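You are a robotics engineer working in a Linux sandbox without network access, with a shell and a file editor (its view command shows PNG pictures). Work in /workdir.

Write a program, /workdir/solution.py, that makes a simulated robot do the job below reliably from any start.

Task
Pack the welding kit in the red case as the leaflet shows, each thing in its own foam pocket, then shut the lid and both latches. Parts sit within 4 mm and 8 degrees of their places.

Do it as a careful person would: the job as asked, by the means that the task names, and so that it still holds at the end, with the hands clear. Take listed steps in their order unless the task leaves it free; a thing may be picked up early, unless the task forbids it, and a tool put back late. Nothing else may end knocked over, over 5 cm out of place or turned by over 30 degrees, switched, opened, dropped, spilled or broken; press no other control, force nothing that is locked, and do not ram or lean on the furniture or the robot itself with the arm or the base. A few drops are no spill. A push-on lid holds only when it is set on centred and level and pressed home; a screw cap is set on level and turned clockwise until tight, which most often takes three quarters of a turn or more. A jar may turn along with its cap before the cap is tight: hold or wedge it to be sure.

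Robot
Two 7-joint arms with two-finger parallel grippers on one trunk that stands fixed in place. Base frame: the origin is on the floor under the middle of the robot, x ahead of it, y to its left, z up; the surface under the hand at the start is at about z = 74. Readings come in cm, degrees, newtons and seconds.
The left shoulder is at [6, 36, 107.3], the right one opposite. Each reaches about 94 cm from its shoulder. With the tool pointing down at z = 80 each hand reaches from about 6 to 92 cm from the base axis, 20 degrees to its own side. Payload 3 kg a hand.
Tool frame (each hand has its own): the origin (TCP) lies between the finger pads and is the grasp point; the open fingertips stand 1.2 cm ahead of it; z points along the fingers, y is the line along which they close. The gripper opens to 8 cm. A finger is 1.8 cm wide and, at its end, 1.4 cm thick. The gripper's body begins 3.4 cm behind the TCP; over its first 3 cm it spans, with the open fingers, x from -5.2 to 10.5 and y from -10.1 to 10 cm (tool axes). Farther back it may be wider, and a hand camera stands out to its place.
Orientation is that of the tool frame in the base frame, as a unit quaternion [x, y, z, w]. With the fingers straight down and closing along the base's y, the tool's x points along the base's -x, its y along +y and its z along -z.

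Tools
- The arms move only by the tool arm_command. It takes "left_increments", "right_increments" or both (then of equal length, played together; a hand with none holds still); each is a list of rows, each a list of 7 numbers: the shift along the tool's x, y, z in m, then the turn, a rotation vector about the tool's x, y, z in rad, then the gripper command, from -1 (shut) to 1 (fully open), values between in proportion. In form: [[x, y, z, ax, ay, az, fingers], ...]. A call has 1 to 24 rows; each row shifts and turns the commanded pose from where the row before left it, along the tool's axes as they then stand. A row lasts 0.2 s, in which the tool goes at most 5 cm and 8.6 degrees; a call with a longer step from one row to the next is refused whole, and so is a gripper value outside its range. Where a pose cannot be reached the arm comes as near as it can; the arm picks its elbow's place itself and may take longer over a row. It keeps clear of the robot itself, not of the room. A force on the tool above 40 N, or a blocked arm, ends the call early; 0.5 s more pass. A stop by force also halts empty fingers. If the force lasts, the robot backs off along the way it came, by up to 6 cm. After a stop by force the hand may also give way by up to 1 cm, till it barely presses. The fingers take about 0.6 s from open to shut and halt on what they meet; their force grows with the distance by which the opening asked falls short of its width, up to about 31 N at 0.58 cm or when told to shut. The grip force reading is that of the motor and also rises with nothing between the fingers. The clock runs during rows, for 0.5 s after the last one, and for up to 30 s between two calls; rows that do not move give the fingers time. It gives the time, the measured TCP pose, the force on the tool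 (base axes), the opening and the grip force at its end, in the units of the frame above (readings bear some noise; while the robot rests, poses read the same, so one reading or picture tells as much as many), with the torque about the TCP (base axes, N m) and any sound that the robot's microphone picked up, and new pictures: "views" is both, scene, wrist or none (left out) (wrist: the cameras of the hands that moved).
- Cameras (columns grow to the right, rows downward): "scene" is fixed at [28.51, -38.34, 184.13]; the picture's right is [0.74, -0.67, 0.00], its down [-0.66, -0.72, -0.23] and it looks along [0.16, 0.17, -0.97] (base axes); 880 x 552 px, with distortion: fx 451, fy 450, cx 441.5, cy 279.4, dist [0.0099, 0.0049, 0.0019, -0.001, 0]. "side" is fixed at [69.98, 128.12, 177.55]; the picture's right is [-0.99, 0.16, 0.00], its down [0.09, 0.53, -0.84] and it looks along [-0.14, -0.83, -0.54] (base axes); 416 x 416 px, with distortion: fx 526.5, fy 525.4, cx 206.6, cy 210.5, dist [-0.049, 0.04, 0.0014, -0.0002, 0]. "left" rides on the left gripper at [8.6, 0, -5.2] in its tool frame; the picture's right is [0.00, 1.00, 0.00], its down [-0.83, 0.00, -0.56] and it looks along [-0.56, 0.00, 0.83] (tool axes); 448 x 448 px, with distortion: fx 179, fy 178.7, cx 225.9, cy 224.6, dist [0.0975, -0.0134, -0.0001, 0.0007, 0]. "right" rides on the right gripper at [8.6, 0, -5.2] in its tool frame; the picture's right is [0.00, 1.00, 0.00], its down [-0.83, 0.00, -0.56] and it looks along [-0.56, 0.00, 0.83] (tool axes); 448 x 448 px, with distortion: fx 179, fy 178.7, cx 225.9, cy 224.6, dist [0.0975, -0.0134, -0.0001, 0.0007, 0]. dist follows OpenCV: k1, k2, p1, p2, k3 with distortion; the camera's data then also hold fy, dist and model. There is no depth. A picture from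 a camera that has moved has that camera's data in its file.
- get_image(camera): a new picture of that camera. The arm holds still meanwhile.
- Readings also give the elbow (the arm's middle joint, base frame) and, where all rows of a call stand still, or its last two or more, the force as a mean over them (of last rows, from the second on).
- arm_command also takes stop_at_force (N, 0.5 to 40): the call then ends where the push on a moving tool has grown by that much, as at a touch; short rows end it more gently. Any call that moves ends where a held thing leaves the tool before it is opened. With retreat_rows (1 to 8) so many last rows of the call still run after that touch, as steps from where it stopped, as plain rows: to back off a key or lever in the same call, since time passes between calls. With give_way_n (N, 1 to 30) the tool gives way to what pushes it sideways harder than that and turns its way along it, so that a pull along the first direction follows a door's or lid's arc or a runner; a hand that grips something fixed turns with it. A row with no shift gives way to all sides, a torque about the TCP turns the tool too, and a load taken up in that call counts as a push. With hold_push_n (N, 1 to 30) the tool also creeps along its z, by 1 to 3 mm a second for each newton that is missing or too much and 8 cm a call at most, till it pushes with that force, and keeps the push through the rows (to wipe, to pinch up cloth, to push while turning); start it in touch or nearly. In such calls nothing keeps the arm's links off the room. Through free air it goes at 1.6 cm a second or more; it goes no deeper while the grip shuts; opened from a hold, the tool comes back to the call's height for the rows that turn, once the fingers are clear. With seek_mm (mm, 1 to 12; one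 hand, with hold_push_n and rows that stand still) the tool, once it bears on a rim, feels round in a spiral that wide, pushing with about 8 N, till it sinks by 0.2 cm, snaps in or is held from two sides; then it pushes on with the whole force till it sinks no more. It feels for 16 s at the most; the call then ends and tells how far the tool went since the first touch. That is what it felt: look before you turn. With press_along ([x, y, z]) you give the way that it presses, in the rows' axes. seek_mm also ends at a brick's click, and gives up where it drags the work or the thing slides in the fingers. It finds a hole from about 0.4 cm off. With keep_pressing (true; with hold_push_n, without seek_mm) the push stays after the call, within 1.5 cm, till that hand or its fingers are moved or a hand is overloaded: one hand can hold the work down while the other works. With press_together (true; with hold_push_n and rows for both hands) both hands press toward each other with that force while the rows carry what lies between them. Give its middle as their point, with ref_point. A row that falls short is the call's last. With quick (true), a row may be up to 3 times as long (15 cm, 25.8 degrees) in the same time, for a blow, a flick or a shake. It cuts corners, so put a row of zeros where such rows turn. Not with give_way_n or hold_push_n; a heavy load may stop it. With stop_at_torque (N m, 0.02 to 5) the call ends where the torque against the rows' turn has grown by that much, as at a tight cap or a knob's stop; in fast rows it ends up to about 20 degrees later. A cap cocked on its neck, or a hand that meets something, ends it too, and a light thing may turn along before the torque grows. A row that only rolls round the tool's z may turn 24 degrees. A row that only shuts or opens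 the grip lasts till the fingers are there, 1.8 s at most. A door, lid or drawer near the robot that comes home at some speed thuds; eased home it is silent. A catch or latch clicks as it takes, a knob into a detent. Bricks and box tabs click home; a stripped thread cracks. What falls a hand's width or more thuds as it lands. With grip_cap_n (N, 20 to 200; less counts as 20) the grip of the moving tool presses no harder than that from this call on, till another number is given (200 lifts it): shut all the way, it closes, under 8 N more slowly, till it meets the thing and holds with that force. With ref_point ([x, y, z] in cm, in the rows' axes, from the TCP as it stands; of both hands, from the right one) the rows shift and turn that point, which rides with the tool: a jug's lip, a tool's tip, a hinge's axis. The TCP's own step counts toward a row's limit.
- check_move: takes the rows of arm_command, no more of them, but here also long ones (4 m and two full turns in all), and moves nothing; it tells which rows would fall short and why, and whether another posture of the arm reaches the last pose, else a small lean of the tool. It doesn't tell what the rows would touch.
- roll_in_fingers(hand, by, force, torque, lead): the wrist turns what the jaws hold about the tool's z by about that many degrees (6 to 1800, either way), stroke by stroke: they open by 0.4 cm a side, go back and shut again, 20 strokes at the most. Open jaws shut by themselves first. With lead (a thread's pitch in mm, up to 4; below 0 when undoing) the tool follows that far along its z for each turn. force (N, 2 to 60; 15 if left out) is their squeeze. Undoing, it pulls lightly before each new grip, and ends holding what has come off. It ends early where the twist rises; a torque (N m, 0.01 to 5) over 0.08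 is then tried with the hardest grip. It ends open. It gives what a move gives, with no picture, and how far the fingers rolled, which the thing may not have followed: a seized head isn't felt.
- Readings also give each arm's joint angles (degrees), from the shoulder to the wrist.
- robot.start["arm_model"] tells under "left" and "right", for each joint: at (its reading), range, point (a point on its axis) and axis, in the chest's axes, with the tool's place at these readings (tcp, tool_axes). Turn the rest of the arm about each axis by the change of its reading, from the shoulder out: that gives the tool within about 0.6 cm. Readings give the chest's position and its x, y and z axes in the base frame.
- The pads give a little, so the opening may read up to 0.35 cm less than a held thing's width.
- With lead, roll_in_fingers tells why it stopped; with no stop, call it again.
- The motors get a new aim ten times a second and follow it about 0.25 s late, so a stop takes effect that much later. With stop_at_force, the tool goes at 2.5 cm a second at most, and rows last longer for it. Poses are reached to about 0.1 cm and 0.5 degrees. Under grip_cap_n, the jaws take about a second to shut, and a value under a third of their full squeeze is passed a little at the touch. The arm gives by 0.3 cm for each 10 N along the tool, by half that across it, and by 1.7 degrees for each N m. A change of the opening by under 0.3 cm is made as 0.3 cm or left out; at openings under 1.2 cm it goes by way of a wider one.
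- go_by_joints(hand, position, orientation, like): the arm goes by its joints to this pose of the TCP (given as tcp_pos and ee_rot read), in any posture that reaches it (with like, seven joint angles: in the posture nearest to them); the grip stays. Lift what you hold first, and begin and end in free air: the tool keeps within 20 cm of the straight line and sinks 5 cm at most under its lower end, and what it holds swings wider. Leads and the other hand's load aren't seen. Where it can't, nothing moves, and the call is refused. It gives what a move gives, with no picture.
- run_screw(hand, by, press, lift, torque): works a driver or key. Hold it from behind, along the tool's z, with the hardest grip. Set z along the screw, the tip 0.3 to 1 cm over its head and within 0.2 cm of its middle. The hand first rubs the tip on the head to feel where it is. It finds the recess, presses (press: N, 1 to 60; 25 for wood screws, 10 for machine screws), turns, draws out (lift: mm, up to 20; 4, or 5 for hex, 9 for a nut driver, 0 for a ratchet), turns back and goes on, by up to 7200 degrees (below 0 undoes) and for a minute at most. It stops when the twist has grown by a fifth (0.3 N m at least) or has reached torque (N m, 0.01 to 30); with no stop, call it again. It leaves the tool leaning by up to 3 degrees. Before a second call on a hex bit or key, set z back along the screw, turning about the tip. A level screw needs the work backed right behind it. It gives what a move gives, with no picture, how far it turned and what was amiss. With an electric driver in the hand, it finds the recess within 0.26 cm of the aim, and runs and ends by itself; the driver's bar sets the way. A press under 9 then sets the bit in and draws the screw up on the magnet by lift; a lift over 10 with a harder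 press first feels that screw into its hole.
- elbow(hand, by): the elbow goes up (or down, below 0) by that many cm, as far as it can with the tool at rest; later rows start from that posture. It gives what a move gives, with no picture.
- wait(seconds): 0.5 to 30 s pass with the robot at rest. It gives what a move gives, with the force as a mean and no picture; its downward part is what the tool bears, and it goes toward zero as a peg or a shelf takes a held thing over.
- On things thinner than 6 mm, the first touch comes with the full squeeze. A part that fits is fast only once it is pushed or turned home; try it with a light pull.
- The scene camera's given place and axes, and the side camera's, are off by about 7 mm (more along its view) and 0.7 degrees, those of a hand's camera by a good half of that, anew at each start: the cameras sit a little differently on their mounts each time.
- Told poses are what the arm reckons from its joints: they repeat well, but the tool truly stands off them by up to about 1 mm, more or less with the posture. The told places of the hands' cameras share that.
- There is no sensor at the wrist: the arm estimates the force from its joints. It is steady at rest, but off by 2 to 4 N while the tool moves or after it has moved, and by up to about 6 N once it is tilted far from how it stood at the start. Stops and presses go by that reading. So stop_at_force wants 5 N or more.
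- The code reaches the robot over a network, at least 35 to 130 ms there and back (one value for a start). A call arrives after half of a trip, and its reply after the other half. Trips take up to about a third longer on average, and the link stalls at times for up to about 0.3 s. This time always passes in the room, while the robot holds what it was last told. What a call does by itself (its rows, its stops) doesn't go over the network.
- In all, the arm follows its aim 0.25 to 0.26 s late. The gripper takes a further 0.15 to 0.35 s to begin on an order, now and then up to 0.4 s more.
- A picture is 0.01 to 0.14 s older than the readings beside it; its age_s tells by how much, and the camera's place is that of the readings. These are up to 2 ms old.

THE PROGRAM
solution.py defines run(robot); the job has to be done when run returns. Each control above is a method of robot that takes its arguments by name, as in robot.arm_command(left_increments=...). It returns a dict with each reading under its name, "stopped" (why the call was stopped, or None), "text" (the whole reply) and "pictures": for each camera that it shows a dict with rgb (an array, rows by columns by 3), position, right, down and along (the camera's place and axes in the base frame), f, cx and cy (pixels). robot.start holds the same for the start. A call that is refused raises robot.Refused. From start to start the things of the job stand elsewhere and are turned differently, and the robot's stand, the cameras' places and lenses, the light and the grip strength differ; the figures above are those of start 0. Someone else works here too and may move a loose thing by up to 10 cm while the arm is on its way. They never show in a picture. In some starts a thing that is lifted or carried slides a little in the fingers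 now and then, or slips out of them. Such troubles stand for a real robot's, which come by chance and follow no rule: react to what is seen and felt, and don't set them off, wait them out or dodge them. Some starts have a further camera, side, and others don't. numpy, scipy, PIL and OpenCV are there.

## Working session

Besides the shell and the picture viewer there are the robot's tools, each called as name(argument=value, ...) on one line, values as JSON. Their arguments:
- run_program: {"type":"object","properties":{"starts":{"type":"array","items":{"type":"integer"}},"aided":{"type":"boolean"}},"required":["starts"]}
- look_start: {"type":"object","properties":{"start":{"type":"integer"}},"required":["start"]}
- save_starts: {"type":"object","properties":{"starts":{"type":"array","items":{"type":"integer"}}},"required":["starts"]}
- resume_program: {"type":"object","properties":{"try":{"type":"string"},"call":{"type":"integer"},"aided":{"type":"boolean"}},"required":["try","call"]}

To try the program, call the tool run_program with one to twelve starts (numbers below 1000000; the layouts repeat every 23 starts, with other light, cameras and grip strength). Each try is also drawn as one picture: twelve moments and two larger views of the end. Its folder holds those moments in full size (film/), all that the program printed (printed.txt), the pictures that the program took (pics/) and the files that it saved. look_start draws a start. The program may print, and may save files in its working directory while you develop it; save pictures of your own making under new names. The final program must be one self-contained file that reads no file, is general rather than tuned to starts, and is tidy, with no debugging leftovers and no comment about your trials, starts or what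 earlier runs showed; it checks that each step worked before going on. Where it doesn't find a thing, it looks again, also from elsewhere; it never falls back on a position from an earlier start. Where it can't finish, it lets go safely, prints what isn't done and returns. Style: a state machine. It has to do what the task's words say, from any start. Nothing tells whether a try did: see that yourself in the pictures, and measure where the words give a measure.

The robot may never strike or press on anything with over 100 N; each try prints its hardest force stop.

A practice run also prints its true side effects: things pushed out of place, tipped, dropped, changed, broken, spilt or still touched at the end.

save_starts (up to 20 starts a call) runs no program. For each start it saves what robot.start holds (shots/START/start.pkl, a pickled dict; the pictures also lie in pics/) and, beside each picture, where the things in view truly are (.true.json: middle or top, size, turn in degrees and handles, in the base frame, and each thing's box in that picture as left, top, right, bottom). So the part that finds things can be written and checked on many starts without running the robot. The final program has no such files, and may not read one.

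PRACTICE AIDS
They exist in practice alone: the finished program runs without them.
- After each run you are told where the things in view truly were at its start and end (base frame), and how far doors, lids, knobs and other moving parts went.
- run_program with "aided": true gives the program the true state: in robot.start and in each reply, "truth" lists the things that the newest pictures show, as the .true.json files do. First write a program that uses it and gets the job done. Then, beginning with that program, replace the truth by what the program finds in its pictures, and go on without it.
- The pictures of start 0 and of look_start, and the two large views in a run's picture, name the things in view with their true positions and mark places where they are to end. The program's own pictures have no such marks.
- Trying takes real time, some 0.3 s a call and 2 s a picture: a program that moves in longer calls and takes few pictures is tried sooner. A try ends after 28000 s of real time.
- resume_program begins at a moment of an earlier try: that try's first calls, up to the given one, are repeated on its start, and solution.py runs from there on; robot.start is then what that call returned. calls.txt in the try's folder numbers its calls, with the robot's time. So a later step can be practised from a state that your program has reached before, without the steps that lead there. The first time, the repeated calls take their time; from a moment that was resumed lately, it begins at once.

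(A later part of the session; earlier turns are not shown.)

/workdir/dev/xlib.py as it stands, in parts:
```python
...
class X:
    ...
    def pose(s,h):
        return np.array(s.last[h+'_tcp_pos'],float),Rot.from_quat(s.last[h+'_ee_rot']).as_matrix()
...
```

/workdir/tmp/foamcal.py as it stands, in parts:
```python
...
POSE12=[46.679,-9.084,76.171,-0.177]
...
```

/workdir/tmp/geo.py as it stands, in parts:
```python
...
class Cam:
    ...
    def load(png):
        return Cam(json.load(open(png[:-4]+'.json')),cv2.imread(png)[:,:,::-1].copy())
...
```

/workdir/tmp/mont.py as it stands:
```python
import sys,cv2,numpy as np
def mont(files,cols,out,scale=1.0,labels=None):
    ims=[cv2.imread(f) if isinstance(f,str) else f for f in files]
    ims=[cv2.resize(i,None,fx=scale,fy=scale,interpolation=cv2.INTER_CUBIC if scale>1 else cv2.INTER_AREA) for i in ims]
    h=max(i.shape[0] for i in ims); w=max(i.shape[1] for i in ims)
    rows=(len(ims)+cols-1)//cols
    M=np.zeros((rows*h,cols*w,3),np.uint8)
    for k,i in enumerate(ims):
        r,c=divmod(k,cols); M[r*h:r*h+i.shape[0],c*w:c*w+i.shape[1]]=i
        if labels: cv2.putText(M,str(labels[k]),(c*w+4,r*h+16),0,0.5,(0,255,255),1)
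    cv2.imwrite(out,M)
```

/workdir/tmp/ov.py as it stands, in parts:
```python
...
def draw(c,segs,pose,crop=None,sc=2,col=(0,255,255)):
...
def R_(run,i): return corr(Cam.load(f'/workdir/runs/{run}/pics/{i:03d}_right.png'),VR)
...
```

View /workdir/tmp/m.png

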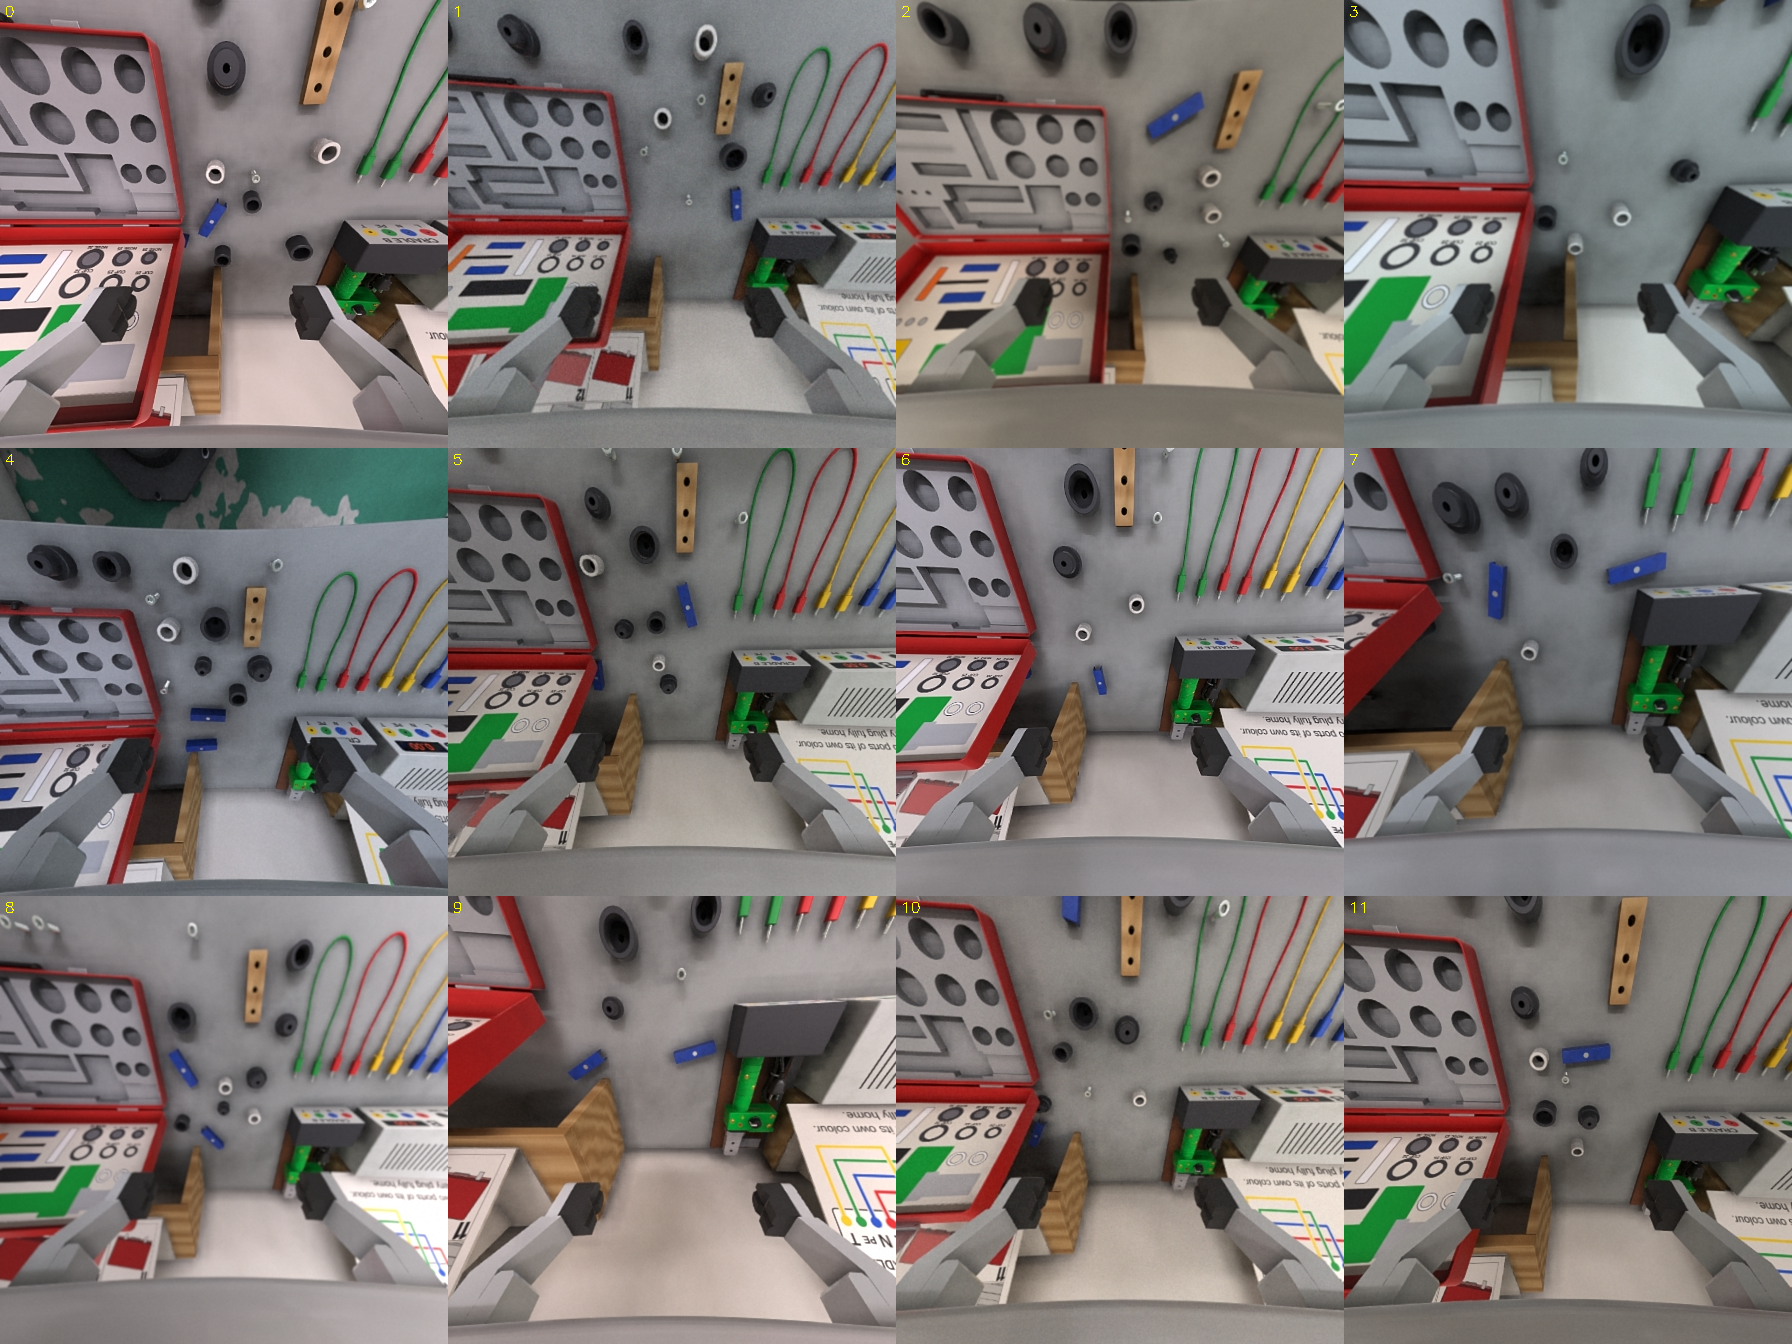

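```bash
cd /workdir; python -c "
import sys; sys.path.insert(0,'tmp')
from mont import *
import glob
fs=sorted(f for f in glob.glob('runs/005_start12/pics/*.png') if '000_' not in f)
ims=[cv2.imread(f)[:300] for f in fs]
mont(ims,6,'tmp/m.png',.7,[f[-13:-4] for f in fs])"; python - <<'E'
import pickle
d=pickle.load(open('/workdir/shots/0/start.pkl','rb'))
print(d.keys()); print(d['arm_model'])
E
```

```text
dict_keys(['stopped', 'text', 'time', 'left_tcp_pos', 'left_ee_rot', 'left_contact_force', 'left_ft_torque', 'left_width', 'left_gripper_force', 'left_joint angles', 'left_elbow', 'right_tcp_pos', 'right_ee_rot', 'right_contact_force', 'right_ft_torque', 'right_width', 'right_gripper_force', 'right_joint angles', 'right_elbow', 'chest position', 'chest axes', 'pictures', 'arm_model'])
{'left': {'at': [29.74, -1.9, 4.49, 131.71, 0.09, 50.31, 33.84], 'range': [[-164.0, 164.0], [-99.0, 99.0], [-164.0, 164.0], [6.0, 174.0], [-164.0, 164.0], [-33.0, 179.0], [-209.0, 119.0]], 'point': [[6.0, 36.0, 0.0], [6.0, 36.0, 0.0], [5.09, 36.52, 31.58], [11.91, 31.88, 31.85], [40.69, 12.36, 13.6], [40.69, 12.36, 13.6], [47.96, 7.44, 2.88]], 'axis': [[0.0, 0.0, -1.0], [0.496, 0.8683, 0.0], [0.0287, -0.0164, -0.9995], [0.5625, 0.8268, 0.0026], [-0.6359, 0.4307, 0.6404], [0.5617, 0.8274, 0.0014], [0.0011, -0.0024, 1.0]], 'slides': [False, False, False, False, False, False, False], 'tcp': [47.94, 7.46, -7.12], 'tool_axes': [[-1.0, 0.0057, 0.0012], [0.0057, 1.0, 0.0024], [-0.0011, 0.0024, -1.0]]}, 'right': {'at': [-0.27, -15.83, -0.64, 133.18, -0.18, 62.58, -0.85], 'range': [[-164.0, 164.0], [-99.0, 99.0], [-164.0, 164.0], [6.0, 174.0], [-164.0, 164.0], [-33.0, 179.0], [-209.0, 119.0]], 'point': [[6.0, -36.0, 0.0], [6.0, -36.0, 0.0], [-2.62, -35.96, 30.4], [5.32, -36.09, 32.65], [43.21, -36.64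, 22.34], [43.21, -36.64, 22.34], [52.02, -36.76, 11.64]], 'axis': [[0.0, 0.0, 1.0], [0.0046, 1.0, 0.0], [-0.2727, 0.0013, 0.9621], [0.0153, 0.9999, 0.003], [0.8881, -0.0122, -0.4595], [0.0139, 0.9999, 0.0002], [0.0011, 0.0002, -1.0]], 'slides': [False, False, False, False, False, False, False], 'tcp': [52.03, -36.75, 1.64], 'tool_axes': [[-1.0, -0.0009, -0.0011], [-0.0009, 1.0, 0.0002], [0.0011, 0.0002, -1.0]]}}
```

View /workdir/tmp/m.png

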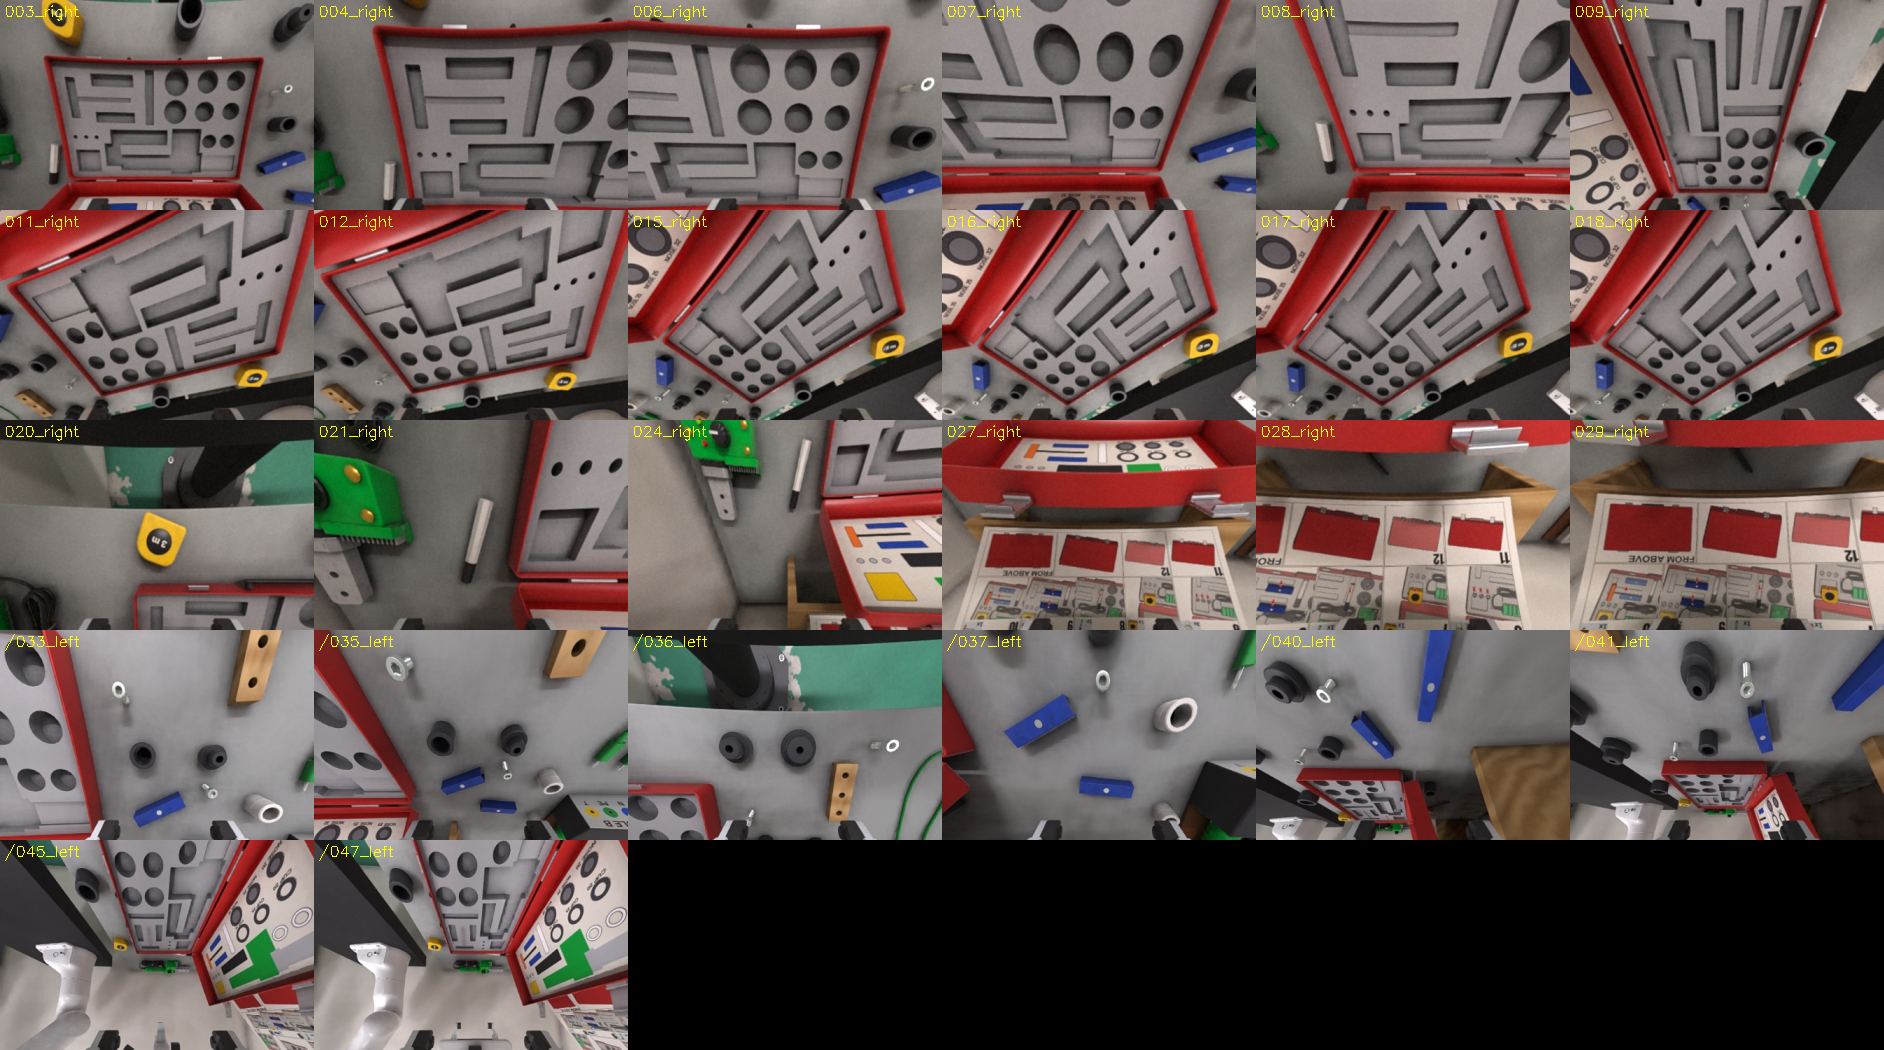

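```bash
cd /workdir; cat runs/008_start12/pics/023_right.json; echo; cat runs/008_start12/calls.txt | head -8; mkdir -p src; cat > src/a_geometry.py <<'E'
"""Packs the pipe welding kit into its case, shuts the lid and closes both latches.

Lengths are in cm and angles in degrees. A frame is a 4 x 4 matrix. The case's frame lies in
the middle of the foam's top, with x toward the hinge and z up. A part's frame lies under its
middle as it stands in its pocket.
"""
import itertools
from dataclasses import dataclass, field, replace

import cv2
import numpy as np
from scipy import ndimage
from scipy.optimize import least_squares
from scipy.spatial.transform import Rotation


# ---------------------------------------------------------------------------- geometry

def frame(at=(0, 0, 0), turn=(0, 0, 0)):
    """The frame at a point, turned by a rotation vector."""
    result = np.eye(4)
    result[:3, :3] = cv2.Rodrigues(np.radians(np.asarray(turn, float)))[0]
    result[:3, 3] = at
    return result


def shift(x=0.0, y=0.0, z=0.0):
    return frame((x, y, z))


def spin(x=0.0, y=0.0, z=0.0):
    return frame(turn=(x, y, z))


def inverse(pose):
    return np.linalg.inv(pose)


def carry(pose, points):
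    return np.asarray(points, float) @ pose[:3, :3].T + pose[:3, 3]


def unit(vectors):
    return vectors / np.maximum(np.linalg.norm(vectors, axis=-1, keepdims=True), 1e-9)


def turn_of(pose):
    return Rotation.from_matrix(pose[:3, :3]).as_rotvec(degrees=True)


def heading(pose):
    return np.degrees(np.arctan2(pose[1, 0], pose[0, 0]))


def apart(a, b):
    """The distance and the angle between two frames."""
    return np.linalg.norm(a[:3, 3] - b[:3, 3]), np.linalg.norm(turn_of(inverse(a) @ b))


def turned(pose, turn):
    """The frame turned about its own origin by a rotation vector in the outer axes."""
    return frame(pose[:3, 3], turn) @ shift(*-pose[:3, 3]) @ pose


def turn_between(a, b):
    """The shortest rotation vector that takes the direction a to b."""
    axis = np.cross(a, b)
    return unit(axis) * np.degrees(np.arctan2(np.linalg.norm(axis), np.dot(a, b)))


def tool(at, yaw=0.0, lean=(0, 0, 0)):
    """A tool pose with the fingers down. At yaw 0 its camera is on the robot's side."""
    return frame(at, lean) @ spin(z=yaw) @ spin(y=180)


def circle(count):
    angles = np.arange(count) * 2 * np.pi / count
    return np.c_[np.cos(angles), np.sin(angles), np.zeros(count)]


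def spread(low, high, step):
    """The middles of equal stretches, none longer than step, from low to high."""
    count = max(1, int(np.ceil((high - low) / step)))
    return low + (np.arange(count) + 0.5) * (high - low) / count


@dataclass
class Solid:
    """A box, or a cylinder about its frame's z."""
    pose: np.ndarray
    half: np.ndarray
    round: bool = False
    colour: str = ""

    def moved(self, pose):
        return replace(self, pose=pose @ self.pose)

    def local(self, points):
        return (points - self.pose[:3, 3]) @ self.pose[:3, :3]

    def distance(self, points):
        local = np.abs(self.local(points))
        if self.round:
            local = np.stack([np.hypot(local[..., 0], local[..., 1]), local[..., 2]], -1)
        over = local - self.half[-local.shape[-1]:]
        return np.linalg.norm(np.maximum(over, 0), axis=-1) + np.minimum(over.max(-1), 0)

    def met(self, eye, points, grow=0.0):
        """Where each ray enters, as a share of the way from eye to its point, else infinity."""
        start = self.local(eye)
        way = self.local(points) - start + 1e-9
        half = np.maximum(self.half + grow, 1e-3)
        a, b = (-half - start) / way, (half - start) / way
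        enter, leave = np.minimum(a, b).max(-1), np.maximum(a, b).min(-1)
        if self.round:
            square = way[..., 0] ** 2 + way[..., 1] ** 2
            middle = -(way[..., :2] @ start[:2]) / square
            depth = middle ** 2 - (start[:2] @ start[:2] - half[0] ** 2) / square
            reach = np.sqrt(np.maximum(depth, 0))
            enter, leave = np.maximum(enter, middle - reach), np.minimum(leave, middle + reach)
        return np.where((enter < leave) & (leave > 0), enter, np.inf)

    def shell(self, step):
        """Points all over the surface."""
        lines = [np.linspace(-h, h, int(np.ceil(2 * h / step)) + 1) for h in self.half]
        if self.round:
            ring = circle(max(8, int(2 * np.pi * self.half[0] / step))) * self.half[0]
            points = np.vstack([ring + (0, 0, z) for z in lines[2]])
        else:
            points = np.stack(np.meshgrid(*lines), -1).reshape(-1, 3)
            points = points[np.isclose(np.abs(points), self.half).any(1)]
        return carry(self.pose, points)

    def outline(self, eye, step):
        """Points on the outline as seen from eye: their places, tangents and outward ways."""
        eye, half, axes, found = self.local(eye), self.half, np.eye(3), []
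        if self.round:
            ring = circle(max(12, int(2 * np.pi * half[0] / step)))
            side_seen = ring @ eye > half[0]
            for sign in (-1, 1):
                rim = ring[side_seen != (sign * eye[2] > half[2])]
                found.append((rim * half[0] + sign * half[2] * axes[2], np.cross(axes[2], rim),
                              rim + sign * axes[2]))
            off = np.hypot(eye[0], eye[1])
            for sign in (-1, 1) if off > half[0] else ():
                angle = np.arctan2(eye[1], eye[0]) + sign * np.arccos(half[0] / off)
                out = np.array([np.cos(angle), np.sin(angle), 0])
                points = out * half[0] + spread(-half[2], half[2], step)[:, None] * axes[2]
                found.append((points, points * 0 + axes[2], points * 0 + out))
        else:
            for k, a, b in itertools.product(range(3), (-1, 1), (-1, 1)):
                i, j = (k + 1) % 3, (k + 2) % 3
                if (a * eye[i] > half[i]) != (b * eye[j] > half[j]):
                    out = a * axes[i] + b * axes[j]
                    points = out * half + spread(-half[k], half[k], step)[:, None] * axes[k]
                    found.append((points, points * 0 + axes[k], points * 0 + out))
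        points, along, out = (np.vstack(column) for column in zip(*found or [np.zeros((3, 0, 3))]))
        return carry(self.pose, points), along @ self.pose[:3, :3].T, out @ self.pose[:3, :3].T


def box(x0, x1, y0, y1, z0, z1, colour=""):
    low, high = np.array([x0, y0, z0], float), np.array([x1, y1, z1], float)
    return Solid(frame((low + high) / 2), np.abs(high - low) / 2, False, colour)


def rod(start, end, radius, colour=""):
    start, end = np.asarray(start, float), np.asarray(end, float)
    half = np.array([radius, radius, np.linalg.norm(end - start) / 2])
    return Solid(frame((start + end) / 2, turn_between((0, 0, 1), end - start)), half, True, colour)


def disc(radius, z0, z1, colour="", x=0.0, y=0.0):
    return rod((x, y, z0), (x, y, z1), radius, colour)


def moved(pose, solids):
    return [solid.moved(pose) for solid in solids]


def clearance(solids, points, pads=0.0, enough=3.0):
    """For each row of points, its least distance from the solids less the points' pads."""
    least = np.full(points.shape[:-1], enough + np.max(pads))
    flat = points.reshape(-1, 3)
    low, high = flat.min(0), flat.max(0)
    middle, extent = (low + high) / 2, (high - low) / 2 + enough + np.max(pads)
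    for solid in solids:
        if (np.abs(solid.pose[:3, 3] - middle) < extent + np.abs(solid.pose[:3, :3]) @ solid.half).all():
            least = np.minimum(least, solid.distance(points))
    return np.minimum((least - pads).min(-1), enough)


def hidden(solids, eye, points, grow=0.0, share=1.0):
    """Which of the points the solids hide from the eye."""
    result = np.zeros(points.shape[:-1], bool)
    for solid in solids:
        result |= solid.met(eye, points, grow) < share
    return result

E
python - <<'E'
import sys; sys.path.insert(0,'/workdir/tmp')
from ov import *
ims=[]
for run,i,crop in (('005_start12',7,(0,0,448,260)),('005_start12',8,(0,0,448,260))):
    c=R_(run,i); ims.append(draw(c,[],POSE12,crop,2))
c=R_('008_start12',15); ims.append(draw(c,[],POSE12,(0,80,448,340),2))
c=R_('008_start12',24); ims.append(draw(c,[],POSE12,(0,0,448,260),2))
mont(ims,2,'/workdir/tmp/m.png')
E
```

```text
{"position": [24.11, -20.12, 95.37], "right": [-0.001, 1.0, 0.0046], "down": [0.8276, -0.0017, 0.5612], "along": [0.5612, 0.0043, -0.8276], "f": 179.0, "cx": 225.9, "cy": 224.6, "fy": 178.7, "dist": [0.0975, -0.0134, -0.0001, 0.0007, 0], "model": "radial", "age_s": 0.028}
1 2.0 s arm_command
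2 3.4 s arm_command
3 5.0 s arm_command
4 7.4 s arm_command
5 9.2 s arm_command
6 12.8 s arm_command
7 16.4 s arm_command
8 19.9 s arm_command
```

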